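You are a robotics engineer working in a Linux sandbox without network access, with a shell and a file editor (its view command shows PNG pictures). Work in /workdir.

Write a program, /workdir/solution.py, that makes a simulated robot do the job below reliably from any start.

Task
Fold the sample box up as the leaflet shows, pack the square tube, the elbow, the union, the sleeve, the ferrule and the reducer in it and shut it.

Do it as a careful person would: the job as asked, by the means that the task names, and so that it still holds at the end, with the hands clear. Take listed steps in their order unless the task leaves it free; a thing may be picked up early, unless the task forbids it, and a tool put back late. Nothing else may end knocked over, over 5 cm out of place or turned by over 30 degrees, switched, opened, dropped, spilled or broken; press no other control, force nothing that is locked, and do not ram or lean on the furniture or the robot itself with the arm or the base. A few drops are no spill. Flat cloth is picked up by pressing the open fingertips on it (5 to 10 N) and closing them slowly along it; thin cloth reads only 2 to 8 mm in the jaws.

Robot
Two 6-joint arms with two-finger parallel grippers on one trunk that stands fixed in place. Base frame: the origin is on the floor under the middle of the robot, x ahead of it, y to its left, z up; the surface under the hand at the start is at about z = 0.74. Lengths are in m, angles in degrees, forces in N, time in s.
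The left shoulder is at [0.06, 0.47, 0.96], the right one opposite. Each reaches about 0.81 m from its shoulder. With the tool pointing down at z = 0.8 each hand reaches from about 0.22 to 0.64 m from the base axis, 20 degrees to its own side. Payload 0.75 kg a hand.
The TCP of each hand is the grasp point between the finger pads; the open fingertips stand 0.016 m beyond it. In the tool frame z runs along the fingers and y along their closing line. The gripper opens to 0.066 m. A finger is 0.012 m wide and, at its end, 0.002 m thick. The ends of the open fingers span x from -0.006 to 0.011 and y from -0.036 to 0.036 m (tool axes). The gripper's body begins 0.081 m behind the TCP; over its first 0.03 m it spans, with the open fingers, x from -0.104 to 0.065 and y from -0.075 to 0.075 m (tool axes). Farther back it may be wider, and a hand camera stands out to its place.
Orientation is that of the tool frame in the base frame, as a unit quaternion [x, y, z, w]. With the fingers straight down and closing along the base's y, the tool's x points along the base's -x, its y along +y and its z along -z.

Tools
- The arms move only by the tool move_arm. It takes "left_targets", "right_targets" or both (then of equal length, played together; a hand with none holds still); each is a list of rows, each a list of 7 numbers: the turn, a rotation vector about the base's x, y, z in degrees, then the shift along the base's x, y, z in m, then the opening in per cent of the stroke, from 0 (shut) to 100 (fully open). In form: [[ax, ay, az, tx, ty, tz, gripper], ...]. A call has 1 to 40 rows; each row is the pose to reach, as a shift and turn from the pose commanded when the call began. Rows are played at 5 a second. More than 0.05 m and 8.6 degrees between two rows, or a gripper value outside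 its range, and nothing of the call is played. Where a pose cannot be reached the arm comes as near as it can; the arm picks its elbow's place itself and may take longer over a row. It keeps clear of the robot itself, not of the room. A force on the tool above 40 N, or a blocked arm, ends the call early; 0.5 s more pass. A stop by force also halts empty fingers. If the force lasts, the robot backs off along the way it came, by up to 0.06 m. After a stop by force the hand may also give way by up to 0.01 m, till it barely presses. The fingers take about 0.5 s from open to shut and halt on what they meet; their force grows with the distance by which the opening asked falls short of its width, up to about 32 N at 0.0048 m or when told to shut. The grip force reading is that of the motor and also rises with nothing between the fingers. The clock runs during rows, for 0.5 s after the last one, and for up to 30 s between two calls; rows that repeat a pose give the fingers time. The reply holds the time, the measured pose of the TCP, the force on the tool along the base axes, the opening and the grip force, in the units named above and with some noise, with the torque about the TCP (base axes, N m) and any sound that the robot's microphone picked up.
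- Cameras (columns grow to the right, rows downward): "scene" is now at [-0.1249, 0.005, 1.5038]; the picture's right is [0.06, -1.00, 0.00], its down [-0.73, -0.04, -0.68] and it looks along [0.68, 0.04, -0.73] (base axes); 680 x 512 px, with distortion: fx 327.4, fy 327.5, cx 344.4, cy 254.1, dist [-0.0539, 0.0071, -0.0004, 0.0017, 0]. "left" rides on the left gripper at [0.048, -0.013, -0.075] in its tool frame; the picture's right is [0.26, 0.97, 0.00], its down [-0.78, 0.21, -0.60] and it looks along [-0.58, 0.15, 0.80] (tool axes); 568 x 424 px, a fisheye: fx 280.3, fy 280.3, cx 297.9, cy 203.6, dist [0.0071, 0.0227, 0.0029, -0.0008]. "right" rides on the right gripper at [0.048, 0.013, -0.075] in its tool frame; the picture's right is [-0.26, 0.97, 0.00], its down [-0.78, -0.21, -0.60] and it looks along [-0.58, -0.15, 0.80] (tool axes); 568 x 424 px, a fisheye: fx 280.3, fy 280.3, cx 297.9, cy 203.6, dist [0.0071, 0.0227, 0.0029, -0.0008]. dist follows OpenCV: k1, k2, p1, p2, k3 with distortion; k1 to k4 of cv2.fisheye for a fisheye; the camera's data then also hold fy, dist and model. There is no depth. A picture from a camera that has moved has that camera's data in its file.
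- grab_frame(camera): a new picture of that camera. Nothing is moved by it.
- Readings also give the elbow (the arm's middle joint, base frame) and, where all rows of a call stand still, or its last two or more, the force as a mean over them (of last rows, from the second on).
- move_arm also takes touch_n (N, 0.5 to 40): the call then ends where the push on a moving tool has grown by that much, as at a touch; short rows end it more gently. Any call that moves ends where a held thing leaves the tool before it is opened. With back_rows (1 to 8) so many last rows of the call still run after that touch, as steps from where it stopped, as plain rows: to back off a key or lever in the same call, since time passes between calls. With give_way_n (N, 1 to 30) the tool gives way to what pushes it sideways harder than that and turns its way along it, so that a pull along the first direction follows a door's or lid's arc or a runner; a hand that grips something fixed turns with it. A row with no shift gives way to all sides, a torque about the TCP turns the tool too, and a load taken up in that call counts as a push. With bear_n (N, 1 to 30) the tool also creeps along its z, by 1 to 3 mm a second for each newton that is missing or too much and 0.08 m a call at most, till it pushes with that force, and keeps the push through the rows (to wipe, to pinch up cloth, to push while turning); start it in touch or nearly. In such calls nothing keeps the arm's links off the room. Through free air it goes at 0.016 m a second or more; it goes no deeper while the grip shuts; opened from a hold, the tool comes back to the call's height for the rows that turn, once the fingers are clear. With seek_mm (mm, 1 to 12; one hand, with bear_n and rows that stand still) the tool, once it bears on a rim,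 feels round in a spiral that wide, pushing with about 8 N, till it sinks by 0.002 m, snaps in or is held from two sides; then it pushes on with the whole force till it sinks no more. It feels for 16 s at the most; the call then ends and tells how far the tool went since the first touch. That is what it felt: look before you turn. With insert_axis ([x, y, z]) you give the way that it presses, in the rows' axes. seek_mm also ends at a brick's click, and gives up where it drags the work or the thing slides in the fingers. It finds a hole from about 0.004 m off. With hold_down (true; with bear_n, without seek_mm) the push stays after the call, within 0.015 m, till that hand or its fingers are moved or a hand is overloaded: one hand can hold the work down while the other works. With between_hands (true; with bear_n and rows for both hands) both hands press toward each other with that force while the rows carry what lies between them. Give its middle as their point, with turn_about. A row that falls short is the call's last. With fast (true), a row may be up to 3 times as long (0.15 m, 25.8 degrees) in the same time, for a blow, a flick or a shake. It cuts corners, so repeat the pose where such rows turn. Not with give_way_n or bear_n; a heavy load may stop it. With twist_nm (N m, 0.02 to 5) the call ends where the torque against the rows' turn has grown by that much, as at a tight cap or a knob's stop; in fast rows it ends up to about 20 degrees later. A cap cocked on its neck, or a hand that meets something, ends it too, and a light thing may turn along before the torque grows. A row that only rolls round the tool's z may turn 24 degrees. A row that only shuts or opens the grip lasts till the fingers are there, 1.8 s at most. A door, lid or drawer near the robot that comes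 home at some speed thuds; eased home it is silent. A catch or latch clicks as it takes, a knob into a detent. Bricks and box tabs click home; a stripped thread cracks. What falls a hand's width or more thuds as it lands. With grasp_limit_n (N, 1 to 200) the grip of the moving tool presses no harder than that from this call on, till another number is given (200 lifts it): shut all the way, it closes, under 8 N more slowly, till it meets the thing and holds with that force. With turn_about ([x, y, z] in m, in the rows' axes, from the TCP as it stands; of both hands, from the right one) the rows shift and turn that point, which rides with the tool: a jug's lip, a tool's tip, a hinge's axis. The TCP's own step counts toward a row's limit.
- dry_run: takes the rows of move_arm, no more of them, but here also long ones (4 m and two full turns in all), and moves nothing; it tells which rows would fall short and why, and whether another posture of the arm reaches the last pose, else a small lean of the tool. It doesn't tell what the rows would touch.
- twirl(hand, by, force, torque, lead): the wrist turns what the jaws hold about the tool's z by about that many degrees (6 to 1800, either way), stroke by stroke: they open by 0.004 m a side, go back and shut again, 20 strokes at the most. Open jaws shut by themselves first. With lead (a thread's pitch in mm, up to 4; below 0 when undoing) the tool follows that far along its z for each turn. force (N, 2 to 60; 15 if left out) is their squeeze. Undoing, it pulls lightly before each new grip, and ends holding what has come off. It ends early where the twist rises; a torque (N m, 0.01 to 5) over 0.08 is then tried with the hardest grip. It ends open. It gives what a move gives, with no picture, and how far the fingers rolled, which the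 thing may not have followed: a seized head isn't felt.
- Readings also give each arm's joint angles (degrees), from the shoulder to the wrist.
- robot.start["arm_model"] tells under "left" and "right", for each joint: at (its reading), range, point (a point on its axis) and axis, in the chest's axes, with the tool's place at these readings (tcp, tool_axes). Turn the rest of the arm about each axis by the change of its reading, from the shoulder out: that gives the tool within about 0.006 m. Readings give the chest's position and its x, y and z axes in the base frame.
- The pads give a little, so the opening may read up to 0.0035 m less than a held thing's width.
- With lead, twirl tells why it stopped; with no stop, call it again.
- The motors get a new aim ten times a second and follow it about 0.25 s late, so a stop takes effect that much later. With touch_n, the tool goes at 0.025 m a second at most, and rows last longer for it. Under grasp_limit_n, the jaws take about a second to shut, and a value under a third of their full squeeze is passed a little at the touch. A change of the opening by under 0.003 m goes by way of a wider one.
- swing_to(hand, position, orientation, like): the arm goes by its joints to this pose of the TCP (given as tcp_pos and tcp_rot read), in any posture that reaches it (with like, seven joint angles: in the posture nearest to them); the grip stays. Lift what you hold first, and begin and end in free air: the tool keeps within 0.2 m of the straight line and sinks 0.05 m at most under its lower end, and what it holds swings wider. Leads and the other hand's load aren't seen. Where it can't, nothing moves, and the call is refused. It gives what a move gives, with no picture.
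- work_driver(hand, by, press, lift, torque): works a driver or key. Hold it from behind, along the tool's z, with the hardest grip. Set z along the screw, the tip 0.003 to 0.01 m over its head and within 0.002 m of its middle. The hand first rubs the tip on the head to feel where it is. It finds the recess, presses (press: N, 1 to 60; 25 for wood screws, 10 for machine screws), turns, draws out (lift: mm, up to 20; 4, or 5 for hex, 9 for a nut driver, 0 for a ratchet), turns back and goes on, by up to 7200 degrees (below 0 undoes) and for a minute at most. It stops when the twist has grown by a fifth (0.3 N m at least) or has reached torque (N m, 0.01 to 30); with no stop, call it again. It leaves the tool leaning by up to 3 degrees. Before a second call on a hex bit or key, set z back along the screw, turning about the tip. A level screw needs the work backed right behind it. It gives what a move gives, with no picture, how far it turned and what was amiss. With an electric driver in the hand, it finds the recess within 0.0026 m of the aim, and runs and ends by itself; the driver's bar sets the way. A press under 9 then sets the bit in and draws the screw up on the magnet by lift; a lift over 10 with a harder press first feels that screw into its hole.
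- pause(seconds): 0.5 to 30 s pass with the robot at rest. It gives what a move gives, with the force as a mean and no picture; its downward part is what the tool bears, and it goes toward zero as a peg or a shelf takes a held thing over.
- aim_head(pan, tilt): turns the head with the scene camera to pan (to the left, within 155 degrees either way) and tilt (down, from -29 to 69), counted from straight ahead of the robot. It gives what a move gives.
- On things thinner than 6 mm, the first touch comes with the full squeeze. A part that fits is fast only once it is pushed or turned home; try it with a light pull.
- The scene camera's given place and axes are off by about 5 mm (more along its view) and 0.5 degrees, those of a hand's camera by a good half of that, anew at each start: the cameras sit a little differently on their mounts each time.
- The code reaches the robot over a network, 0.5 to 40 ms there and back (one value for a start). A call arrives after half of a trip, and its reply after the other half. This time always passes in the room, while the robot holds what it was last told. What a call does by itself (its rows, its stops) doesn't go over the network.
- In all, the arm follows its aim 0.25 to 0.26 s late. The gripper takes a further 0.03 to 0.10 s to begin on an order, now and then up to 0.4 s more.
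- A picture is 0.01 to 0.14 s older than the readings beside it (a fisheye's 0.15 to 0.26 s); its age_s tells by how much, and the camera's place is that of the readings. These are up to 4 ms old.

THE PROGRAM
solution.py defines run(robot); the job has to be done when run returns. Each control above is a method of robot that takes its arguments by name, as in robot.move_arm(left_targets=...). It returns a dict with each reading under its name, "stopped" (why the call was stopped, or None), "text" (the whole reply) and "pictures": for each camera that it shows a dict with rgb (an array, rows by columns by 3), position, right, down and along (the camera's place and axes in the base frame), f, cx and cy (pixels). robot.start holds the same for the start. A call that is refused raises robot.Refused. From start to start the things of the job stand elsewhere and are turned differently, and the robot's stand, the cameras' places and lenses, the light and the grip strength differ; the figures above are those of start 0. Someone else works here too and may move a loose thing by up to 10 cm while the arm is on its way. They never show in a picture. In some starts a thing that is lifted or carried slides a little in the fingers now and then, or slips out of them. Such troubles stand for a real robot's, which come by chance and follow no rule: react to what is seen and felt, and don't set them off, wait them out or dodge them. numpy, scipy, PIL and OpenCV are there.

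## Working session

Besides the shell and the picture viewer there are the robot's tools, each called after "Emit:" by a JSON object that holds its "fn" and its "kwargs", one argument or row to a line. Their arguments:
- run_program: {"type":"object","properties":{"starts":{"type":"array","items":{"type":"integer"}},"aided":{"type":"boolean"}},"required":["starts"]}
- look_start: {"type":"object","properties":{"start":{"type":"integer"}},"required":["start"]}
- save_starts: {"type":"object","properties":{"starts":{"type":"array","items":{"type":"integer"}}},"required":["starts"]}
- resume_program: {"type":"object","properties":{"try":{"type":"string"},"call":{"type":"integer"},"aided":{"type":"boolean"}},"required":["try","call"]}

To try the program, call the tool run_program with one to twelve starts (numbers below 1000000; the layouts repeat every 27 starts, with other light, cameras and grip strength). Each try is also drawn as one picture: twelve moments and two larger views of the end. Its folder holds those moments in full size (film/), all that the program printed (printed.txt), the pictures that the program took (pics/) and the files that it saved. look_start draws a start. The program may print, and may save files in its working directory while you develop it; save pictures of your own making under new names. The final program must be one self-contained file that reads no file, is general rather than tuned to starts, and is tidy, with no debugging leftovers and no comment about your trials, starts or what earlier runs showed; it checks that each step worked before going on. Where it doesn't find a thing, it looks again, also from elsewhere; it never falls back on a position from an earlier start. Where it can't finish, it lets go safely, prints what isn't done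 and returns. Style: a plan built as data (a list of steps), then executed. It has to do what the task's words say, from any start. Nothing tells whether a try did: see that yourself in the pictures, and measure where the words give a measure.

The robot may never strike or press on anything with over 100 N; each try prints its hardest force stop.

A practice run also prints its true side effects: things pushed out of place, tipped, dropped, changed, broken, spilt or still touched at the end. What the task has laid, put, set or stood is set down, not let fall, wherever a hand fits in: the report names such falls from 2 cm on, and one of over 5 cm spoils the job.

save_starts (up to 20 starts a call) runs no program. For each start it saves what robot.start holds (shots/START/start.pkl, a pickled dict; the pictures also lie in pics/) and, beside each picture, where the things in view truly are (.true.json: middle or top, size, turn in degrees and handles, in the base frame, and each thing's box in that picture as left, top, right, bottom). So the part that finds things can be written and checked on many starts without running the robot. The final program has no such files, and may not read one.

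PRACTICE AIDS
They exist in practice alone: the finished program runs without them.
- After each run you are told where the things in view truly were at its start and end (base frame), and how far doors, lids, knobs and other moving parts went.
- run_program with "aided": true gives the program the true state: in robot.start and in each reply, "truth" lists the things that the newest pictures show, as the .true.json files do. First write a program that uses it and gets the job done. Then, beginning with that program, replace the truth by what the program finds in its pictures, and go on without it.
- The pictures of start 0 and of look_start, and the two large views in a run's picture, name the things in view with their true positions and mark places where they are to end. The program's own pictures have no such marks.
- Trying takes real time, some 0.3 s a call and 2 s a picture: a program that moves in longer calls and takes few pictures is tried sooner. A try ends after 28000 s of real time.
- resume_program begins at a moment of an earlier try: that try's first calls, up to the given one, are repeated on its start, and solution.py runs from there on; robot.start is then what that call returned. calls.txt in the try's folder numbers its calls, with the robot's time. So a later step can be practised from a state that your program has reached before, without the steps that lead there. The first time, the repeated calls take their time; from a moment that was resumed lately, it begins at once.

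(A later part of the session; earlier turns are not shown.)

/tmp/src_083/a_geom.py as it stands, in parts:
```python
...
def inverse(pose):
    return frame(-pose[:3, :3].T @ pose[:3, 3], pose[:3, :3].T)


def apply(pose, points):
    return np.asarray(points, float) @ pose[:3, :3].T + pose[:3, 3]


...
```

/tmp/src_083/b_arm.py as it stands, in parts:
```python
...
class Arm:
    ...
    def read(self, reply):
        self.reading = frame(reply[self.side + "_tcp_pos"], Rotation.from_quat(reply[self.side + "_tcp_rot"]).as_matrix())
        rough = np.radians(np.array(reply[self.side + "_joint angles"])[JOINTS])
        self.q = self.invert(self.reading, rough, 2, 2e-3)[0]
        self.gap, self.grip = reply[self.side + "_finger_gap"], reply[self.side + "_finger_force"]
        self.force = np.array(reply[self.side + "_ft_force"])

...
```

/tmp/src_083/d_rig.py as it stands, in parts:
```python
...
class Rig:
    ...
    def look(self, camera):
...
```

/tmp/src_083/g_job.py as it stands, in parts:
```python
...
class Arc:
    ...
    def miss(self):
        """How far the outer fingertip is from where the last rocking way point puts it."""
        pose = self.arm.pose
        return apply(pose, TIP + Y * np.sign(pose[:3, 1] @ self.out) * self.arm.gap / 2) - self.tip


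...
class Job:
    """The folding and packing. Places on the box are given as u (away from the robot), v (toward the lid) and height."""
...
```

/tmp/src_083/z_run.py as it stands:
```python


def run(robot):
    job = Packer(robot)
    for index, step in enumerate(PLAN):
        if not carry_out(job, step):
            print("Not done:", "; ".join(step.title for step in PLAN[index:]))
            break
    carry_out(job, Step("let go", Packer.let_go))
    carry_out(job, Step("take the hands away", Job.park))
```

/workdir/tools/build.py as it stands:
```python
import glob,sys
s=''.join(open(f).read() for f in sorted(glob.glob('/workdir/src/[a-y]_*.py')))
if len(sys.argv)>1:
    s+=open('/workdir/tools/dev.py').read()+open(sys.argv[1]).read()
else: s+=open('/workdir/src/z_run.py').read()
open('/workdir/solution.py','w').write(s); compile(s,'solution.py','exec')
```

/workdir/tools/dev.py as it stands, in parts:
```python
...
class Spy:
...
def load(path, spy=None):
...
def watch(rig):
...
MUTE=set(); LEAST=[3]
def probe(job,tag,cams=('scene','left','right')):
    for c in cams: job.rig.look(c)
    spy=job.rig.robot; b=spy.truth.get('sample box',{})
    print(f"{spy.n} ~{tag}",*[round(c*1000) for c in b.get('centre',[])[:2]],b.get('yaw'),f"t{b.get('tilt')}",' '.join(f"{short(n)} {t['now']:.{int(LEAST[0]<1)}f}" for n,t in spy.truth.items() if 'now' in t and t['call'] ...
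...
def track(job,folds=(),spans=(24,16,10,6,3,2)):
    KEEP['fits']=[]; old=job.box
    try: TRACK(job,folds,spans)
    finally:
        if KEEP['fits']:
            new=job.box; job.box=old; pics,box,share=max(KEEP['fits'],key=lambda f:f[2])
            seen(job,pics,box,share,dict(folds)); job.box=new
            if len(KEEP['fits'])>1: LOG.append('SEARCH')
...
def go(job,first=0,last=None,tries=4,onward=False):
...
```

Emit:
{"fn": "run_program", "kwargs": {
  "starts": [1,2,3,4,5,6,8,9],
  "aided": true
}}

```text
start 1: the program ran to its end; ended at 1134 s after 524 calls; force stops 0; side effects: none; picture: runs/083_start1/film.png
truly, at the start (base frame, m): sample box middle [0.44, 0.082, 0.741], turned 152.0 degrees; square tube middle [0.676, 0.375, 0.75], turned 108.0 degrees; sample box inside top [0.439, 0.081, 0.742], turned 152.0 degrees; elbow middle [0.336, 0.414, 0.752], turned -100.0 degrees; union middle [0.562, 0.482, 0.755], turned 177.0 degrees; sleeve middle [0.266, -0.405, 0.75], turned 170.0 degrees; ferrule middle [0.557, -0.271, 0.751], turned 167.0 degrees; reducer middle [0.464, -0.294, 0.755], turned 86.0 degrees; sample box lid middle [0.347, -0.094, 0.741], turned to 0.0 degrees (shut 90.0, open 0.0); sample box lid flap middle [0.303, -0.178, 0.741], turned to -0.0 degrees (shut 90.0, open 0.0); sample box back wall middle [0.393, -0.008, 0.741], turned to -0.0 degrees (shut 90.0, open 0.0); sample box right lid wing middle [0.241, -0.043, 0.741], turned to 0.0 degrees (shut 90.0, open 0.0); sample box left lid wing middle [0.45, -0.153, 0.741], turned to 0.0 degrees (shut 90.0, open 0.0); sample box right back ear middle [0.28, 0.052, 0.741], turned to 0.0 degrees (shut 90.0, open 0.0); sample box left back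 ear middle [0.506, -0.066, 0.741], turned to 0.0 degrees (shut 90.0, open 0.0); sample box right side middle [0.327, 0.142, 0.741], turned to 0.0 degrees (shut 90.0, open 0.0)
truly, at the end (base frame, m): sample box middle [0.347, -0.001, 0.741], turned -179.0 degrees; sample box inside top [0.347, -0.002, 0.742], turned -179.0 degrees
truly, parts that move: sample box lid turns from 90 (shut) to 0 (open) degrees: 0 at the start, -1.6 to 92.6 on the way, 92.6 at the end; sample box lid flap turns from 90 (shut) to 0 (open) degrees: -0 at the start, -0 to 123.3 on the way, 87.3 at the end; sample box back wall turns from 90 (shut) to 0 (open) degrees: -0 at the start, -0.2 to 90.5 on the way, 87.8 at the end; sample box right lid wing turns from 90 (shut) to 0 (open) degrees: 0 at the start, 0 to 172 on the way, 91.9 at the end; sample box left lid wing turns from 90 (shut) to 0 (open) degrees: 0 at the start, 0 to 172 on the way, 91.6 at the end; sample box right back ear turns from 90 (shut) to 0 (open) degrees: 0 at the start, -65.1 to 172 on the way, 89.7 at the end; sample box left back ear turns from 90 (shut) to 0 (open) degrees: 0 at the start, -36.3 to 172 on the way, 89.8 at the end; sample box right side turns from 90 (shut) to 0 (open) degrees: 0 at the start, 0 to 160.4 on the way, 89.4 at the end
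DONE t 1124.8

start 2: the program ran to its end; ended at 1124 s after 508 calls; force stops 1, the hardest at 40 N; side effects: none; picture: runs/083_start2/film.png
truly, at the start (base frame, m): sample box middle [0.426, 0.021, 0.741], turned 173.0 degrees; square tube middle [0.651, 0.369, 0.75], turned -138.0 degrees; sample box inside top [0.426, 0.02, 0.742], turned 173.0 degrees; elbow middle [0.546, 0.326, 0.752], turned -113.0 degrees; union middle [0.682, 0.211, 0.755], turned 12.0 degrees; sleeve middle [0.641, -0.43, 0.75], turned -112.0 degrees; ferrule middle [0.501, -0.42, 0.751], turned 22.0 degrees; reducer middle [0.627, -0.342, 0.755], turned -126.0 degrees; sample box lid flap middle [0.391, -0.27, 0.741], turned to 0.0 degrees (shut 90.0, open 0.0); sample box lid middle [0.402, -0.177, 0.741], turned to -0.0 degrees (shut 90.0, open 0.0); sample box left lid wing middle [0.519, -0.195, 0.741], turned to 0.0 degrees (shut 90.0, open 0.0); sample box back wall middle [0.414, -0.079, 0.741], turned to -0.0 degrees (shut 90.0, open 0.0); sample box right lid wing middle [0.284, -0.166, 0.741], turned to 0.0 degrees (shut 90.0, open 0.0); sample box left back ear middle [0.541, -0.094, 0.741], turned to 0.0 degrees (shut 90.0, open 0.0); sample box right side middle [0.299, 0.037, 0.741], turned to -0.0 degrees (shut 90.0, open 0.0); sample box right front ear middle [0.311, 0.138, 0.741], turned to -0.0 degrees (shut 90.0, open 0.0)
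truly, at the end (base frame, m): sample box middle [0.362, 0.002, 0.741], turned -179.0 degrees; sample box inside top [0.362, 0.001, 0.742], turned -179.0 degrees
truly, parts that move: sample box lid flap turns from 90 (shut) to 0 (open) degrees: 0 at the start, 0 to 123.7 on the way, 85.9 at the end; sample box lid turns from 90 (shut) to 0 (open) degrees: -0 at the start, -0.9 to 93.1 on the way, 93.1 at the end; sample box left lid wing turns from 90 (shut) to 0 (open) degrees: 0 at the start, 0 to 172 on the way, 91.6 at the end; sample box back wall turns from 90 (shut) to 0 (open) degrees: -0 at the start, -0.6 to 90.4 on the way, 87.9 at the end; sample box right lid wing turns from 90 (shut) to 0 (open) degrees: 0 at the start, 0 to 172 on the way, 91.7 at the end; sample box left back ear turns from 90 (shut) to 0 (open) degrees: 0 at the start, -38.6 to 172 on the way, 89.7 at the end; sample box right side turns from 90 (shut) to 0 (open) degrees: -0 at the start, -0 to 160.2 on the way, 89.4 at the end; sample box right front ear turns from 90 (shut) to 0 (open) degrees: -0 at the start, -58 to 172 on the way, 89.6 at the end
stand the near side wall up: stopped in row 6 (left hand): the force on the tool passed its limit at 40 N (the readings are from after the stop); the commanded pose is now the measured one
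DONE t 1115.4

start 3: the program ran to its end; ended at 1043 s after 463 calls; force stops 0; side effects: none; picture: runs/083_start3/film.png
truly, at the start (base frame, m): sample box middle [0.443, 0.098, 0.741], turned 11.0 degrees; square tube middle [0.651, 0.381, 0.75], turned 151.0 degrees; sample box inside top [0.443, 0.099, 0.742], turned 11.0 degrees; elbow middle [0.448, 0.454, 0.752], turned -78.0 degrees; union middle [0.348, 0.52, 0.755], turned 55.0 degrees; sleeve middle [0.277, -0.285, 0.75], turned -152.0 degrees; ferrule middle [0.446, -0.407, 0.751], turned -154.0 degrees; reducer middle [0.372, -0.261, 0.755], turned -138.0 degrees; sample box back wall middle [0.424, 0.198, 0.741], turned to -0.0 degrees (shut 90.0, open 0.0); sample box left back ear middle [0.298, 0.173, 0.741], turned to 0.0 degrees (shut 90.0, open 0.0); sample box lid middle [0.405, 0.294, 0.741], turned to 0.0 degrees (shut 90.0, open 0.0); sample box left lid wing middle [0.288, 0.275, 0.741], turned to 0.0 degrees (shut 90.0, open 0.0); sample box left side middle [0.317, 0.074, 0.741], turned to 0.0 degrees (shut 90.0, open 0.0); sample box lid flap middle [0.387, 0.386, 0.741], turned to -0.0 degrees (shut 90.0, open 0.0); sample box right back ear middle [0.549, 0.221, 0.741], turned to 0.0 degrees (shut 90.0, open 0.0); sample box right lid wing middle [0.521, 0.32, 0.741], turned to 0.0 degrees (shut 90.0, open 0.0)
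truly, at the end (base frame, m): sample box middle [0.356, -0.001, 0.741], turned 0.0 degrees; sample box inside top [0.356, 0.0, 0.742], turned 0.0 degrees
truly, parts that move: sample box back wall turns from 90 (shut) to 0 (open) degrees: -0 at the start, -0.3 to 90.5 on the way, 88.3 at the end; sample box left back ear turns from 90 (shut) to 0 (open) degrees: 0 at the start, -59.6 to 172 on the way, 90.1 at the end; sample box lid turns from 90 (shut) to 0 (open) degrees: 0 at the start, -0.8 to 93.2 on the way, 93.2 at the end; sample box left lid wing turns from 90 (shut) to 0 (open) degrees: 0 at the start, 0 to 172 on the way, 91.7 at the end; sample box left side turns from 90 (shut) to 0 (open) degrees: 0 at the start, 0 to 159.9 on the way, 89.8 at the end; sample box lid flap turns from 90 (shut) to 0 (open) degrees: -0 at the start, -0 to 123.1 on the way, 86.1 at the end; sample box right back ear turns from 90 (shut) to 0 (open) degrees: 0 at the start, -48.7 to 172 on the way, 94.6 at the end; sample box right lid wing turns from 90 (shut) to 0 (open) degrees: 0 at the start, 0 to 172 on the way, 91.6 at the end
DONE t 1033.4

start 4: the program ran to its end; ended at 1097 s after 484 calls; force stops 2, the hardest at 40 N; side effects: none; picture: runs/083_start4/film.png
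truly, at the start (base frame, m): sample box middle [0.388, -0.128, 0.741], turned -18.0 degrees; square tube middle [0.321, 0.377, 0.75], turned -11.0 degrees; sample box inside top [0.388, -0.126, 0.742], turned -18.0 degrees; elbow middle [0.501, 0.41, 0.752], turned -137.0 degrees; union middle [0.388, 0.264, 0.755], turned 91.0 degrees; sleeve middle [0.706, -0.376, 0.75], turned 7.0 degrees; ferrule middle [0.628, -0.284, 0.751], turned -80.0 degrees; reducer middle [0.386, -0.457, 0.755], turned -156.0 degrees; sample box left lid wing middle [0.34, 0.103, 0.741], turned to 0.0 degrees (shut 90.0, open 0.0); sample box left back ear middle [0.299, 0.009, 0.741], turned to 0.0 degrees (shut 90.0, open 0.0); sample box lid middle [0.451, 0.062, 0.741], turned to 0.0 degrees (shut 90.0, open 0.0); sample box back wall middle [0.42, -0.031, 0.741], turned to -0.0 degrees (shut 90.0, open 0.0); sample box lid flap middle [0.481, 0.151, 0.741], turned to -0.0 degrees (shut 90.0, open 0.0); sample box left side middle [0.266, -0.087, 0.741], turned to -0.0 degrees (shut 90.0, open 0.0); sample box left front ear middle [0.235, -0.184, 0.741], turned to -0.0 degrees (shut 90.0, open 0.0); sample box front wall middle [0.356, -0.224, 0.741], turned to -0.0 degrees (shut 90.0, open 0.0)
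truly, at the end (base frame, m): sample box middle [0.347, 0.002, 0.741], turned -1.0 degrees; sample box inside top [0.347, 0.003, 0.742], turned -1.0 degrees
truly, parts that move: sample box left lid wing turns from 90 (shut) to 0 (open) degrees: 0 at the start, 0 to 172 on the way, 91.6 at the end; sample box left back ear turns from 90 (shut) to 0 (open) degrees: 0 at the start, -66.5 to 172 on the way, 89.5 at the end; sample box lid turns from 90 (shut) to 0 (open) degrees: 0 at the start, -0.9 to 93.2 on the way, 93.2 at the end; sample box back wall turns from 90 (shut) to 0 (open) degrees: -0 at the start, -0.3 to 90.5 on the way, 87.8 at the end; sample box lid flap turns from 90 (shut) to 0 (open) degrees: -0 at the start, -0 to 123.2 on the way, 86.7 at the end; sample box left side turns from 90 (shut) to 0 (open) degrees: -0 at the start, -0 to 160.5 on the way, 89.5 at the end; sample box left front ear turns from 90 (shut) to 0 (open) degrees: -0 at the start, -58.3 to 172 on the way, 89.6 at the end; sample box front wall turns from 90 (shut) to 0 (open) degrees: -0 at the start, -0.1 to 90.7 on the way, 89.5 at the end
stand the near side wall up: stopped in row 6 (right hand): the force on the tool passed its limit at 40 N (the readings are from after the stop); the commanded pose is now the measured one
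pack the square tube: stopped in row 8 (left hand): the force on the tool passed its limit at 40 N (the readings are from after the stop); the commanded pose is now the measured one
DONE t 1087.8

start 5: the program ran to its end; ended at 1056 s after 465 calls; force stops 0; side effects: none; picture: runs/083_start5/film.png
truly, at the start (base frame, m): sample box middle [0.403, 0.02, 0.741], turned 157.0 degrees; square tube middle [0.325, 0.448, 0.75], turned -87.0 degrees; sample box inside top [0.403, 0.019, 0.742], turned 157.0 degrees; elbow middle [0.387, 0.34, 0.752], turned -139.0 degrees; union middle [0.61, 0.312, 0.755], turned 28.0 degrees; sleeve middle [0.571, -0.245, 0.75], turned 154.0 degrees; ferrule middle [0.384, -0.401, 0.751], turned -20.0 degrees; reducer middle [0.312, -0.253, 0.757], turned -94.0 degrees; sample box back wall middle [0.364, -0.073, 0.741], turned to 0.0 degrees (shut 90.0, open 0.0); sample box lid middle [0.326, -0.164, 0.741], turned to -0.0 degrees (shut 90.0, open 0.0); sample box right back ear middle [0.246, -0.023, 0.741], turned to 0.0 degrees (shut 90.0, open 0.0); sample box right lid wing middle [0.215, -0.121, 0.741], turned to 0.0 degrees (shut 90.0, open 0.0); sample box left back ear middle [0.482, -0.122, 0.741], turned to 0.0 degrees (shut 90.0, open 0.0); sample box left lid wing middle [0.434, -0.213, 0.741], turned to 0.0 degrees (shut 90.0, open 0.0); sample box right front ear middle [0.325, 0.163, 0.741], turned to -0.0 degrees (shut 90.0, open 0.0); sample box right side middle [0.285, 0.07, 0.741], turned to -0.0 degrees (shut 90.0, open 0.0)
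truly, at the end (base frame, m): sample box middle [0.35, -0.003, 0.741], turned 179.0 degrees; sample box inside top [0.35, -0.004, 0.742], turned 179.0 degrees
truly, parts that move: sample box back wall turns from 90 (shut) to 0 (open) degrees: 0 at the start, -0.3 to 90.5 on the way, 87.9 at the end; sample box lid turns from 90 (shut) to 0 (open) degrees: -0 at the start, -1.2 to 93.2 on the way, 93.2 at the end; sample box right back ear turns from 90 (shut) to 0 (open) degrees: 0 at the start, -62 to 171.3 on the way, 89.7 at the end; sample box right lid wing turns from 90 (shut) to 0 (open) degrees: 0 at the start, 0 to 172 on the way, 91.9 at the end; sample box left back ear turns from 90 (shut) to 0 (open) degrees: 0 at the start, -42.1 to 172 on the way, 89.8 at the end; sample box left lid wing turns from 90 (shut) to 0 (open) degrees: 0 at the start, 0 to 172 on the way, 92 at the end; sample box right front ear turns from 90 (shut) to 0 (open) degrees: -0 at the start, -58.9 to 172 on the way, 89.6 at the end; sample box right side turns from 90 (shut) to 0 (open) degrees: -0 at the start, -0 to 160.1 on the way, 89.4 at the end
DONE t 1047.5

start 6: the program ran to its end; ended at 665 s after 295 calls; force stops 0; side effects: none; picture: runs/083_start6/film.png
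truly, at the start (base frame, m): sample box middle [0.393, 0.18, 0.741], turned -177.0 degrees; square tube middle [0.331, 0.595, 0.75], turned -160.0 degrees; sample box inside top [0.393, 0.179, 0.742], turned -177.0 degrees; elbow middle [0.509, 0.374, 0.752], turned -118.0 degrees; union middle [0.658, 0.446, 0.755], turned -131.0 degrees; sleeve middle [0.337, -0.199, 0.75], turned 36.0 degrees; ferrule middle [0.582, -0.318, 0.751], turned -67.0 degrees; reducer middle [0.51, -0.222, 0.755], turned -10.0 degrees; sample box front wall middle [0.388, 0.282, 0.741], turned to -0.0 degrees (shut 90.0, open 0.0); sample box wall top middle [0.386, 0.311, 0.741], turned to -0.0 degrees (shut 90.0, open 0.0); sample box inner wall middle [0.384, 0.34, 0.741], turned to -0.0 degrees (shut 90.0, open 0.0); sample box lid flap middle [0.408, -0.113, 0.741], turned to -0.0 degrees (shut 90.0, open 0.0); sample box right lid wing middle [0.285, -0.029, 0.741], turned to 0.0 degrees (shut 90.0, open 0.0); sample box lid middle [0.403, -0.019, 0.741], turned to 0.0 degrees (shut 90.0, open 0.0); sample box left front ear middle [0.515, 0.288, 0.741], turned to -0.0 degrees (shut 90.0, open 0.0); sample box right front ear middle [0.26, 0.275, 0.741], turned to -0.0 degrees (shut 90.0, open 0.0)
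truly, at the end (base frame, m): sample box middle [0.392, -0.031, 0.741], turned -178.0 degrees; square tube middle [0.331, 0.595, 0.75], turned -160.0 degrees; sample box inside top [0.392, -0.032, 0.742], turned -178.0 degrees; elbow middle [0.52, 0.399, 0.752], turned -103.0 degrees; union middle [0.658, 0.446, 0.755], turned -131.0 degrees; sleeve middle [0.325, -0.39, 0.75], turned 20.0 degrees; ferrule middle [0.584, -0.386, 0.751], turned -81.0 degrees; reducer middle [0.465, -0.389, 0.755], turned -41.0 degrees; sample box lid flap middle [0.403, -0.324, 0.741], turned to 0.3 degrees (shut 90.0, open 0.0); sample box right lid wing middle [0.281, -0.239, 0.741], turned to 0.2 degrees (shut 90.0, open 0.0); sample box lid middle [0.399, -0.23, 0.741], turned to -0.0 degrees (shut 90.0, open 0.0); sample box left lid wing middle [0.518, -0.23, 0.741], turned to 0.5 degrees (shut 90.0, open 0.0); sample box right back ear middle [0.32, -0.106, 0.77], turned to 90.4 degrees (shut 90.0, open 0.0)
truly, parts that move: sample box front wall turns from 90 (shut) to 0 (open) degrees: -0 at the start, -0.2 to 13.6 on the way, 0 at the end; sample box wall top turns from 90 (shut) to 0 (open) degrees: -0 at the start, -0.2 to 13.7 on the way, 0.8 at the end; sample box inner wall turns from 90 (shut) to 0 (open) degrees: -0 at the start, -0 to 104.6 on the way, 50.2 at the end; sample box lid flap turns from 90 (shut) to 0 (open) degrees: -0 at the start, -0 to 0.4 on the way, 0.3 at the end; sample box right lid wing turns from 90 (shut) to 0 (open) degrees: 0 at the start, 0 to 0.2 on the way, 0.2 at the end; sample box lid turns from 90 (shut) to 0 (open) degrees: 0 at the start, -0.1 to 0.2 on the way, -0 at the end; sample box left front ear turns from 90 (shut)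 to 0 (open) degrees: -0 at the start, -40.4 to 172 on the way, 88 at the end; sample box right front ear turns from 90 (shut) to 0 (open) degrees: -0 at the start, -57.1 to 172 on the way, 89.5 at the end
bend the inner wall up: the fold is not as it should be
crease the inner wall: the fold is not as it should be
crease the inner wall: the fold is not as it should be
crease the inner wall: the fold is not as it should be
crease the inner wall: the fold is not as it should be
NOT DONE crease the inner wall

start 8: the program ran to its end; ended at 1091 s after 482 calls; force stops 0; side effects: none; picture: runs/083_start8/film.png
truly, at the start (base frame, m): sample box middle [0.429, 0.031, 0.741], turned 175.0 degrees; square tube middle [0.294, 0.31, 0.75], turned 0.0 degrees; sample box inside top [0.429, 0.029, 0.742], turned 175.0 degrees; elbow middle [0.42, 0.313, 0.752], turned -93.0 degrees; union middle [0.554, 0.246, 0.755], turned 142.0 degrees; sleeve middle [0.282, -0.325, 0.75], turned -101.0 degrees; ferrule middle [0.353, -0.358, 0.751], turned -85.0 degrees; reducer middle [0.647, -0.349, 0.755], turned 81.0 degrees; sample box lid middle [0.411, -0.168, 0.741], turned to 0.0 degrees (shut 90.0, open 0.0); sample box right lid wing middle [0.293, -0.161, 0.741], turned to 0.0 degrees (shut 90.0, open 0.0); sample box lid flap middle [0.403, -0.262, 0.741], turned to -0.0 degrees (shut 90.0, open 0.0); sample box back wall middle [0.42, -0.071, 0.741], turned to -0.0 degrees (shut 90.0, open 0.0); sample box right back ear middle [0.293, -0.058, 0.741], turned to 0.0 degrees (shut 90.0, open 0.0); sample box left lid wing middle [0.529, -0.183, 0.741], turned to 0.0 degrees (shut 90.0, open 0.0); sample box left back ear middle [0.547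, -0.082, 0.741], turned to 0.0 degrees (shut 90.0, open 0.0); sample box right front ear middle [0.312, 0.143, 0.741], turned to -0.0 degrees (shut 90.0, open 0.0)
truly, at the end (base frame, m): sample box middle [0.347, -0.001, 0.741], turned -179.0 degrees; sample box inside top [0.347, -0.003, 0.742], turned -179.0 degrees
truly, parts that move: sample box lid turns from 90 (shut) to 0 (open) degrees: 0 at the start, -1.1 to 93.5 on the way, 93.5 at the end; sample box right lid wing turns from 90 (shut) to 0 (open) degrees: 0 at the start, 0 to 172 on the way, 92.1 at the end; sample box lid flap turns from 90 (shut) to 0 (open) degrees: -0 at the start, -0 to 122.2 on the way, 86.3 at the end; sample box back wall turns from 90 (shut) to 0 (open) degrees: -0 at the start, -0.2 to 90.5 on the way, 88 at the end; sample box right back ear turns from 90 (shut) to 0 (open) degrees: 0 at the start, -63.6 to 172 on the way, 90.1 at the end; sample box left lid wing turns from 90 (shut) to 0 (open) degrees: 0 at the start, 0 to 172 on the way, 88.5 at the end; sample box left back ear turns from 90 (shut) to 0 (open) degrees: 0 at the start, -40.5 to 172 on the way, 91 at the end; sample box right front ear turns from 90 (shut) to 0 (open) degrees: -0 at the start, -58.1 to 171.9 on the way, 89.6 at the end
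DONE t 1082.2

start 9: the program ran to its end; ended at 797 s after 391 calls; force stops 2, the hardest at 40 N; side effects: none; picture: runs/083_start9/film.png
truly, at the start (base frame, m): sample box middle [0.415, 0.087, 0.741], turned 151.0 degrees; square tube middle [0.484, 0.297, 0.751], turned -168.0 degrees; sample box inside top [0.414, 0.086, 0.742], turned 151.0 degrees; elbow middle [0.502, 0.389, 0.752], turned -116.0 degrees; union middle [0.291, 0.39, 0.755], turned 6.0 degrees; sleeve middle [0.43, -0.368, 0.75], turned -90.0 degrees; ferrule middle [0.687, -0.41, 0.751], turned -78.0 degrees; reducer middle [0.362, -0.328, 0.755], turned -70.0 degrees; sample box right side middle [0.303, 0.15, 0.741], turned to 0.0 degrees (shut 90.0, open 0.0); sample box lid middle [0.317, -0.087, 0.741], turned to 0.0 degrees (shut 90.0, open 0.0); sample box right front ear middle [0.353, 0.238, 0.741], turned to -0.0 degrees (shut 90.0, open 0.0); sample box right back ear middle [0.254, 0.062, 0.741], turned to 0.0 degrees (shut 90.0, open 0.0); sample box lid flap middle [0.271, -0.169, 0.741], turned to 0.0 degrees (shut 90.0, open 0.0); sample box right lid wing middle [0.212, -0.032, 0.741], turned to 0.0 degrees (shut 90.0, open 0.0); sample box front wall middle [0.465, 0.176, 0.741], turned to -0.0 degrees (shut 90.0, open 0.0); sample box back wall middle [0.365, -0.002, 0.741], turned to -0.0 degrees (shut 90.0, open 0.0)
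truly, at the end (base frame, m): sample box middle [0.383, 0.075, 0.741], turned -178.0 degrees; square tube middle [0.398, 0.347, 0.75], turned 150.0 degrees; sample box inside top [0.383, 0.074, 0.742], turned -178.0 degrees; elbow middle [0.502, 0.389, 0.752], turned -116.0 degrees; union middle [0.291, 0.39, 0.755], turned 6.0 degrees; sleeve middle [0.443, -0.393, 0.75], turned -105.0 degrees; ferrule middle [0.687, -0.41, 0.751], turned -78.0 degrees; reducer middle [0.324, -0.395, 0.755], turned -71.0 degrees; sample box wall top middle [0.38, 0.147, 0.795], turned to 90.1 degrees (shut 90.0, open 0.0); sample box lid flap middle [0.392, -0.219, 0.741], turned to 0.3 degrees (shut 90.0, open 0.0); sample box front wall middle [0.38, 0.15, 0.768], turned to 89.5 degrees (shut 90.0, open 0.0); sample box inner wall middle [0.38, 0.144, 0.768], turned to 89.1 degrees (shut 90.0, open 0.0); sample box left front ear middle [0.452, 0.149, 0.768], turned to 89.6 degrees (shut 90.0, open 0.0)
truly, parts that move: sample box right side turns from 90 (shut) to 0 (open) degrees: 0 at the start, 0 to 159.7 on the way, 89.2 at the end; sample box lid turns from 90 (shut) to 0 (open) degrees: 0 at the start, -0.3 to 0.2 on the way, 0 at the end; sample box right front ear turns from 90 (shut) to 0 (open) degrees: -0 at the start, -56.5 to 172 on the way, 89.6 at the end; sample box right back ear turns from 90 (shut) to 0 (open) degrees: 0 at the start, -62.7 to 172 on the way, 88.9 at the end; sample box lid flap turns from 90 (shut) to 0 (open) degrees: 0 at the start, 0 to 0.4 on the way, 0.3 at the end; sample box right lid wing turns from 90 (shut) to 0 (open) degrees: 0 at the start, 0 to 0.4 on the way, 0.4 at the end; sample box front wall turns from 90 (shut) to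 0 (open) degrees: -0 at the start, -0.2 to 92.4 on the way, 89.5 at the end; sample box back wall turns from 90 (shut) to 0 (open) degrees: -0 at the start, -1.6 to 1.9 on the way, -0.1 at the end
roll the front wall over the ears: stopped in row 3 (left hand): the force on the tool passed its limit at 40 N (the readings are from after the stop); the commanded pose is now the measured one
roll the front wall over the ears: stopped in row 3 (left hand): the force on the tool passed its limit at 40 N (the readings are from after the stop); the commanded pose is now the measured one
stand the far wing up: an edge could not be lifted off the table
stand the far wing up: an edge could not be lifted off the table
stand the far wing up: an edge could not be lifted off the table
stand the far wing up: an edge could not be lifted off the table
NOT DONE stand the far wing up
```

```bash
cd /workdir; for s in 6 9; do echo == $s; cut -c1-250 runs/083_start$s/log.txt; done; for s in 1 2 3 4 5 8; do echo == $s; grep -v '^1[6-9]\|^2[0-2]\|^[012] \|^[5678] ' runs/083_start$s/log.txt | cut -c1-200; done
```

```text
== 6
0 27 
1 29 <29 squ 0.86 e8 elb 1.01 e8 uni 0.84 e9 sle 1.07 e4 fer 1.12 e8 red 1.47 e6>
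2 65 (31 elb 1.39 d1 e8) g23 g23 (38 elb 1.38 d1 e9) (40 fer 1.10 d1 e8) g24 g24 (47 fer 1.11 d2 e8) (49 red 1.43 d1 e6) g40 g40 (56 red 1.59 d3 e5) (58 sle 1.12 d1 e4) g32 g32 (65 sle 1.22 d2 e4)
3 100 [71 0.85] L L [100 0.94 Lside 84 Lfe -28 Lbe -27]
4 141 [106 0.88 Lfe -24/-21] [112 0.88] L L [141 0.93 Rside 83 Rfe -27/-27 Rbe -30/-31]
5 158 [147 0.88] [158 0.92 Lfe 91]
6 168 [168 0.91 Rfe 92/91]
  [172 move_arm] stopped in row 21 (right hand): the held thing left the tool
  [173 swing_to] stopped (right hand): the held thing left the tool
7 180 [180 0.91 Lbe 95]
8 190 [190 0.87 Rbe 89/91]
9 214 [203 0.87 front 5/1 inner 12/28] [214 0.89 moved 18 1 front -1/0 top 27/1 inner 14/40]
9 242 [218 0.89 front -2/0 top 30/1] [231 0.88 front -0/1] [242 0.88 front -2/0 top 43/1 inner 12/52]
10 252 [252 0.88 top 42/1]
10 266 [256 0.87 top 41/1] [266 0.88 top 40/1]
10 280 [270 0.88 top 40/1] [280 0.87 top 40/1]
10 294 [284 0.87 top 39/1] [294 0.88 top 38/1]
 294 
 295 
== 9
0 27 
1 29 <29 squ 0.70 e6 elb 1.08 e7 uni 1.21 e4 sle 1.03 e4 fer 1.12 e7 red 1.37 e4>
2 56 (31 sle 1.22 d1 e4) g31 g31 (38 sle 1.24 d1 e5) (40 red 1.41 d0 e4) g40 g40 (47 red 1.51 d2 e5) (49 squ 0.83 d4 e2) g19 g19 (56 squ 0.88 d2 e2)
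3 109 [62 0.84 moved 14 7] [68 0.87] [74 0.85] [80 0.84] L L [109 0.92 moved 12 5 Lside 86 Lfe -33 Lbe -35]
4 150 [115 0.88 Lfe -32/-29 Lbe -34/-32] [121 0.88] L L [150 0.93 Rside 84 Rfe -27/-26 Rbe -30/-30]
5 167 [156 0.90] [167 0.91 Lfe 92]
6 177 [177 0.90 Rfe 91/90]
7 187 [187 0.90 Lbe 90]
8 197 [197 0.89 Rbe 88/90]
9 221 [210 0.90 front 13/14] [221 0.92 front 8/7 top 48/50]
10 231 [231 0.88 top 79/85]
  [251 move_arm] stopped in row 3 (left hand): the force on the tool passed its limit at 40 N 
11 251 [236 0.81 Rside 84/84 Lside 82/81 Lfe 92/90 Lbe 90/91]
  [276 move_arm] stopped in row 3 (left hand): the force on the tool passed its limit at 40 N 
11 276 [259 0.88 front 49/49 top 85/86 inner 16/12] [264 0.81]
  [297 move_arm] stopped in row 2 (left hand): the held thing left the tool
  [298 swing_to] stopped (left hand): the held thing left the tool
  [314 move_arm] heard: click, click
11 319 [284 0.87 front 49/50 top 78/80 inner 21/17] [289 0.81] rocks 3 clicks 2 [319 0.90 front 90/90 top 71/90 inner 62/89]
12 338 [325 0.82] L
12 355 [343 0.87 Lwing 2] L
12 372 [360 0.87 Lwing 1] L
12 389 [377 0.87 Lwing 1] L
 390 
 391 
== 1
3 100 [53 0.87 moved 21 7] [59 0.83 moved 7 7] [65 0.83] [71 0.84] L L [100 0.93 Lside 82 Lfe -23 Lbe -22]
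4 141 [106 0.89 Lfe -22/-18] [112 0.87 Lbe -20/-18] L L [141 0.92 Rside 84 Rfe -29/-28 Rbe -31/-31]
9 212 [201 0.90 front 15/15] [212 0.89 front 8/7 top 51/58]
10 222 [222 0.88 top 78/85]
  [249 move_arm] heard: click, click
11 254 [227 0.80 Rside 84/84 Lside 80/80 Lfe 95/92 Lbe 90/91] rocks 2 clicks 2 [254 0.88 front 90/90 top 69/88 inner 103/91]
12 307 [260 0.82 Lside 91/89] L L L L [307 0.91 moved 13 8 Lwing 93/92]
13 377 [313 0.84] [319 0.83] [325 0.83] [331 0.81] L L L L [377 0.88 Rwing 93/92]
14 405 [383 0.80] L [405 0.87 flap 54/56]
15 437 [411 0.76] [417 0.80] [428 0.84 ERR 4mm -1deg t2 back 20 lid -2/-0] [437 0.88 back 30 lid 2/3]
23 523 [523 0.78 back 90/88 lid 89/93 flap 88/87]
 523 
 524 
== 2
3 88 [53 0.86 ERR 9mm -1deg t0] [59 0.82 ERR 9mm -1deg t0] L L [88 0.90 moved 10 6 Lside 84 Lfe -26 Lbe -26]
  [121 move_arm] stopped in row 6 (left hand): the force on the tool passed its limit at 40 N 
4 121 [94 0.89 Lfe -23/-20] [100 0.90 Lbe -23/-19] L
4 155 [129 0.94 Rside 6 Rfe -0/0 Rbe -0] [135 0.91 ERR 9mm -1deg t0] L [155 0.92 Rside 84 Rfe -28/-27 Rbe -30/-31]
9 226 [215 0.88 front 14/14] [226 0.90 front 7/7 top 53/58]
10 236 [236 0.86 top 78/85]
  [258 move_arm] heard: click, click
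11 264 [241 0.82 Rside 84/84 Lside 80/80 Lfe 92/91 Lbe 91/91] rocks 1 clicks 2 [264 0.86 front 91/90 top 77/88 inner 98/91]
12 316 [270 0.83 Lside 91/89] L L L L [316 0.88 moved 15 9 Lwing 92/92]
13 364 [322 0.84] [328 0.84] [334 0.86] L L [364 0.86 ERR 9mm -1deg t0 Rwing 93/92]
14 392 [370 0.81] L [392 0.87 flap 50/55]
15 424 [398 0.80] [404 0.78] [415 0.82 ERR 7mm -1deg t3 back 21 lid -1/1] [424 0.86 back 29 lid 2/2]
23 507 [507 0.80 back 90/88 lid 88/93 flap 90/86]
 507 
 508 
== 3
3 103 [62 0.88] [68 0.88] [74 0.85] L L [103 0.92 Rside 86 Rfe -34 Rbe -35]
4 144 [109 0.87 Rfe -32/-29] [115 0.86] L L [144 0.90 Lside 83 Lfe -28/-28 Lbe -30/-31]
  [175 move_arm] stopped in row 21 (left hand): the held thing left the tool
9 217 [206 0.86 front 16/15] [217 0.90 front 9/7 top 52/57]
10 227 [227 0.89 top 80/85]
  [255 move_arm] heard: click, click
11 263 [232 0.84 Rside 82/82 Rfe 90/90 Rbe 97/96 Lside 83/84] rocks 3 clicks 2 [263 0.87 front 88/90 top 76/92 inner 100/87]
12 291 [269 0.80] L [291 0.91 Rwing 94]
13 327 [297 0.80 Rwing 94/92] L L [327 0.88 Lwing 92/92]
14 355 [333 0.82] L [355 0.88 flap 52/55]
15 387 [361 0.82] [367 0.82] [378 0.83 ERR 5mm 0deg t3 back 23 lid -3/-0] [387 0.85 back 28 lid 3/2]
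23 462 [462 0.85 back 95/88 lid 84/93 flap 87/86]
 462 
 463 
== 4
3 97 [62 0.87] [68 0.87] L L [97 0.91 Rside 84 Rfe -26 Rbe -26]
  [130 move_arm] stopped in row 6 (right hand): the force on the tool passed its limit at 40 N 
4 130 [103 0.86 Rfe -27/-20] [109 0.86 Rfe -27/-20] L
4 164 [138 0.92 Lside 6 Lfe 1/0 Lbe -0] [144 0.87] L [164 0.92 Lside 84 Lfe -29/-28 Lbe -31/-32]
9 235 [224 0.86 front 15/14] [235 0.88 front 9/7 top 50/54]
10 245 [245 0.86 top 80/85]
  [272 move_arm] heard: click, click
11 277 [250 0.79 Rside 80/80 Rfe 90/91 Rbe 92/91 Lside 84/84] rocks 2 clicks 2 [277 0.88 front 86/90 top 75/88 inner 100/91]
12 305 [283 0.81] L [305 0.89 Rwing 94]
13 333 [311 0.81 Rside 92/89 Rwing 93/92] L [333 0.88 Lwing 92/92]
14 352 L [352 0.90 flap 57/56]
15 384 [358 0.81] [364 0.82] [375 0.77 ERR 2mm 1deg t3 back 20 lid 3/7 Rfe 82/90] [384 0.84 back 27 lid 7/6 Rfe 82/90]
  [389 move_arm] stopped in row 8 (left hand): the force on the tool passed its limit at 40 N 
23 483 [483 0.85 back 94/88 lid 85/93 flap 86/87]
 483 
 484 
== 5
3 106 [71 0.86] [77 0.83] L L [106 0.93 Lside 84 Lfe -30 Lbe -30]
4 156 [112 0.88 Lfe -30/-23] [118 0.87 Lfe -30/-23 Lbe -28/-24] L L L [156 0.91 Rside 84 Rfe -28/-28 Rbe -31/-31]
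9 227 [216 0.89 front 14/14] [227 0.91 front 8/7 top 53/57]
10 237 [237 0.88 top 80/85]
  [259 move_arm] heard: click, click
11 265 [242 0.81 Rside 85/84 Lside 81/80 Lfe 93/91 Lbe 90/91] rocks 1 clicks 2 [265 0.89 front 91/90 top 71/89 inner 102/90]
12 293 [271 0.83 Lside 89/89] L [293 0.89 Lwing 92/92]
13 329 [299 0.83] L L [329 0.90 Rwing 93/92]
14 357 L L [357 0.90 flap 52/57]
15 389 [363 0.72] [369 0.73] [380 0.82 ERR 4mm 0deg t2 back 20 lid -2/-0] [389 0.89 back 30 lid 2/3]
23 464 [464 0.80 back 92/88 lid 87/93 flap 89/87]
 464 
 465 
== 8
3 106 [80 0.85] [86 0.83] L [106 0.93 Lside 85 Lfe -30 Lbe -30]
4 147 [112 0.91 Lfe -27/-24 Lbe -28/-26] [118 0.89] L L [147 0.92 Rside 84 Rfe -28/-27 Rbe -30/-31]
9 218 [207 0.89 front 14/14] [218 0.90 front 7/7 top 51/57]
10 228 [228 0.87 top 78/85]
  [254 move_arm] heard: click, click
11 260 [233 0.81 Rside 85/84 Lside 81/81 Lfe 93/91 Lbe 92/93] rocks 2 clicks 2 [260 0.89 front 90/90 top 69/88 inner 102/91]
12 312 [266 0.86] L L L L [312 0.92 moved 10 7 Lwing 93/92]
13 346 [318 0.89] [324 0.87] L [346 0.91 Rwing 94/92]
14 374 [352 0.86 Lside 91/89] L [374 0.91 flap 53/54]
15 406 [380 0.84] [386 0.83] [397 0.82 ERR 4mm -0deg t4 back 22 lid 1] [406 0.89 back 28 lid 6/7]
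23 481 [481 0.81 back 91/88 lid 88/94 flap 85/86]
 481 
 482 
```

```bash
cd /workdir; cat /tmp/v4.py; ls runs/083_start9/film runs/083_start6/film; sed -n '325,340p' runs/083_start9/calls.txt | tr '\n' ';'; echo; sed -n '190,215p' runs/083_start6/calls.txt | tr '\n' ';'; cat src/e_calib.py
```

```text
exec(open('/workdir/tools/lib.py').read()); exec(open('/workdir/tools/dev.py').read())
ims=[]
for f in sys.argv[1:]:
    V=pickle.load(open(f,'rb')); row=[]
    for d in V['pics']:
        overlay(unpack_pic(d),Box(*V['fit']),'/tmp/o.png'); row.append(np.array(Image.open('/tmp/o.png').resize((480,358),Image.LANCZOS)))
    ims.append(np.hstack(row))
Image.fromarray(np.vstack(ims)).save('/tmp/a.png')
runs/083_start6/film:
00_0s.png
01_66s.png
02_103s.png
03_169s.png
04_224s.png
05_321s.png
06_391s.png
07_481s.png
08_536s.png
09_578s.png
10_616s.png
11_665s.png

runs/083_start9/film:
00_0s.png
01_64s.png
02_114s.png
03_154s.png
04_225s.png
05_320s.png
06_389s.png
07_471s.png
08_526s.png
09_586s.png
10_692s.png
11_797s.png
325 655.8 s grab_frame;326 661.3 s move_arm;327 662.9 s move_arm;328 664.5 s move_arm;329 668.8 s move_arm;330 670.1 s move_arm;331 673.6 s move_arm;332 674.9 s move_arm;333 676.9 s move_arm;334 679.0 s move_arm;335 680.2 s move_arm;336 682.1 s move_arm;337 683.9 s move_arm;338 685.9 s move_arm;339 687.4 s move_arm;340 691.8 s move_arm;
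190 391.5 s grab_frame;191 397.7 s move_arm;192 400.3 s move_arm;193 404.4 s move_arm;194 405.7 s move_arm;195 407.8 s move_arm;196 409.0 s move_arm;197 411.5 s move_arm;198 413.9 s move_arm;199 415.4 s move_arm;200 419.8 s move_arm;201 419.8 s grab_frame;202 419.9 s grab_frame;203 419.9 s grab_frame;204 425.7 s move_arm;205 427.6 s move_arm;206 431.9 s move_arm;207 433.7 s move_arm;208 435.9 s move_arm;209 438.7 s move_arm;210 440.5 s move_arm;211 445.1 s move_arm;212 445.1 s grab_frame;213 445.2 s grab_frame;214 445.3 s grab_frame;215 451.6 s move_arm;

# ---------------------------------------------------------------- calibration

# The left hand's views of the blank (x, y, z, yaw, lean, roll); the right hand mirrors them.
VIEWS = [(0.30, 0.19, 0.93, 0, 0, 0), (0.30, 0.15, 0.86, -45, 5, 0), (0.42, 0.2, 0.88, -90, 10, 0), (0.45, 0.15, 0.85, -70, 25, 30),
         (0.32, 0.14, 0.85, 0, 20, 40), (0.27, 0.2, 0.85, -45, 5, -10), (0.37, 0.22, 0.83, -70, 20, 0)]


def leaning(yaw, lean, roll=0):
    """Tool axes: fingers down, then leant toward the heading yaw and rolled about themselves (degrees)."""
    return rot(Z * np.radians(yaw)) @ rot(Y * np.radians(180 - lean)) @ rot(Z * np.radians(roll))


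def fit_arms(arms, pictures, pose):
    """Fits the arms' joint offsets, the cameras' mounts and the blank's pose to pictures of the flat blank."""
    mounts = {side: fit_mount(pictures[side], side) for side in arms}

    def unpack(values):
        blank = shifted(pose, np.r_[0, 0, values[24], values[25:27], 0])
        return blank, {side: (values[12 * i:12 * i + 6], mounts[side] @ twist(values[12 * i + 6:12 * i + 12]))
                       for i, side in enumerate(arms)}

    def misfit(values, views):
        blank, models = unpack(values)
        rows = [values / np.array(([0.015, 0.012, 0.012, 0.05, 0.02, 0.08] + [0.005] * 3 + [0.0007] * 3) * 2 + [0.03, 0.02, 0.02])]
        for side, q, seen, root in views:
            expected = inverse(arms[side].chain(q + models[side][0])[0] @ models[side][1]) @ blank
            rows.append(root @ np.r_[rotvec(expected[:3, :3] @ seen[:3, :3].T), expected[:3, 3] - seen[:3, 3]])
        return np.concatenate(rows)

    values = np.zeros(27)
    for spans, rolls, least in (((45, 35, 25, 16, 10, 6, 3, 3), (0, -6, 6), 0.7), ((14, 9, 6, 3, 3), (0,), 0.7), ((6, 3, 2), (0,), 0.75)):
        blank, models = unpack(values)
        views = []
        for side, arm in arms.items():
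            for picture in pictures[side]:
                for roll in rolls:
                    picture.pose = arm.chain(picture.q + models[side][0])[0] @ turn(Z, roll) @ models[side][1]
                    found, information, share = fit_view(picture, Box(blank), spans)
                    if share > least:
                        axes = np.kron(np.eye(2), picture.pose[:3, :3].T)
                        seen = inverse(picture.pose) @ found
                        spread = axes @ np.linalg.inv(information + np.eye(6)) @ axes.T * 9 + np.diag([0.003] * 3 + [0.0008] * 3) ** 2
                        views.append((side, picture.q, seen, np.linalg.cholesky(np.linalg.inv(spread)).T))
                        break
        values = least_squares(misfit, values, args=(views,), x_scale=0.01, loss="soft_l1").x
    blank, models = unpack(values)
    for side, arm in arms.items():
        arm.offsets, arm.mount = models[side]
        arm.goal = arm.pose
    return blank, {side: sum(view[0] == side for view in views) for side in arms}
```

View /workdir/runs/083_start9/film.png

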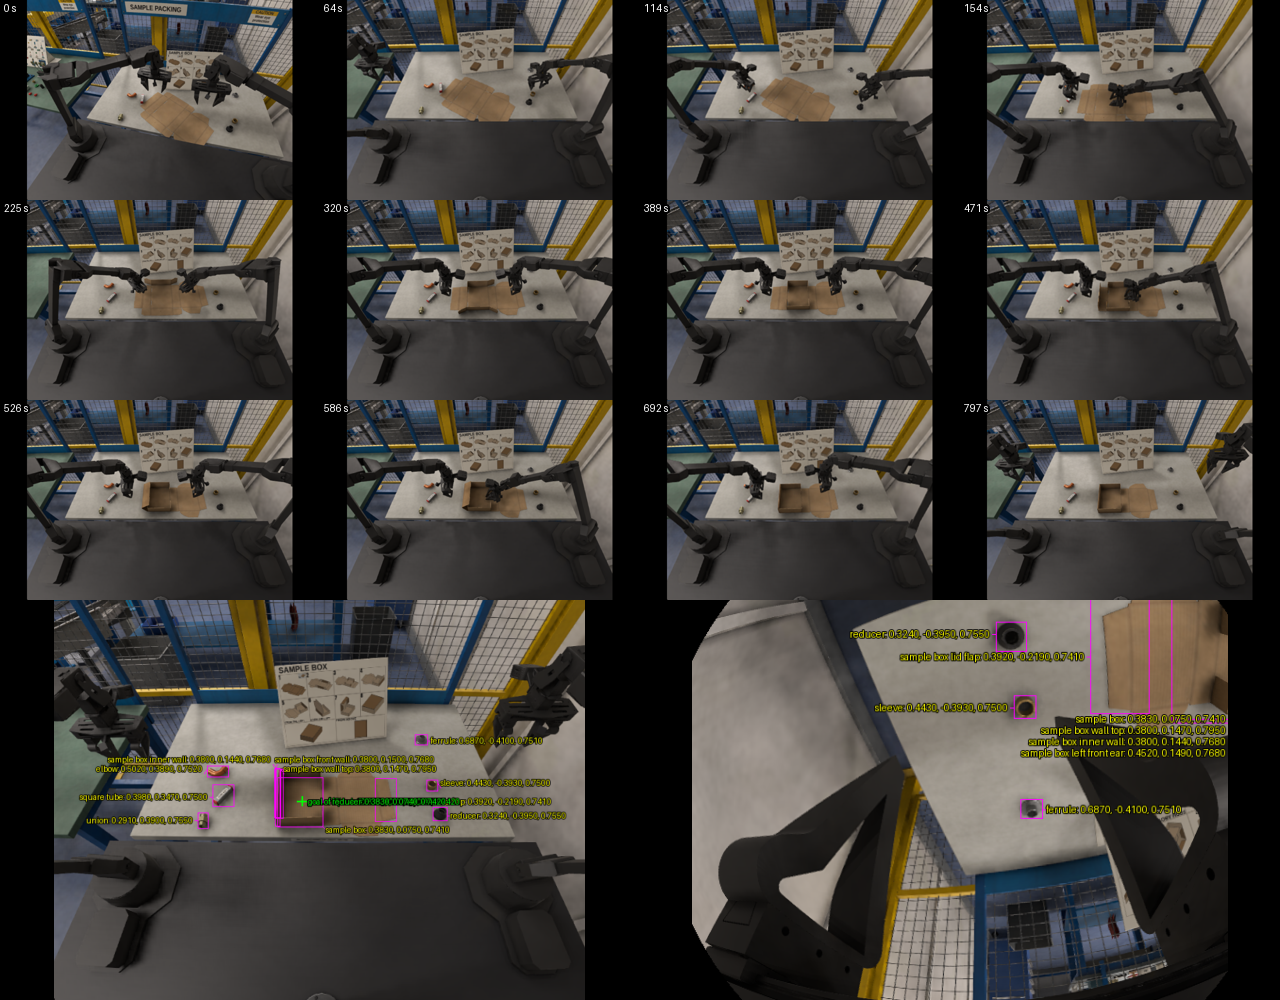

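```bash
cd /workdir; cat >> tools/dev.py <<'E'
FEEL=Job.feel
def feel(job,arc,ways,direction):
    h=arc.hinge; FEEL(job,arc,ways,direction)
    print(job.rig.robot.n,'z' if direction[2] else 'o',f'{(arc.hinge-h)@direction*1000:.1f}','miss',f'{arc.miss()@arc.out*1000:.1f} {arc.miss()[2]*1000:.1f}','tip',(apply(inverse(job.box.pose),arc.tip+arc.miss())*1000).round(1),f'g{arc.arm.gap*1000:.0f}',arc.arm.force.round(),file=open('feel.txt','a'))
Job.feel=feel
E
cat > exp/r.py <<'E'
def run(robot):
    spy=Spy(robot); job=load('/workdir/runs/083_start9/s11_319.pkl',spy); watch(job.rig)
    job.track(); job.probe('start')
    MUTE.update('Rbe Lbe Rfe Lfe Rside Lside front top inner'.split())
    f=Job.feel
    def feel2(job,arc,*a):
        f(job,arc,*a); job.rig.look(arc.arm.side)
    Job.feel=feel2
    go(job,12,13,tries=1)
    print(open('log.txt').read(),open('feel.txt').read())
E
python3 tools/build.py exp/r.py; python3 /tmp/v4.py runs/083_start9/view325.pkl runs/083_start9/view343.pkl
```

```text
(no output)
```

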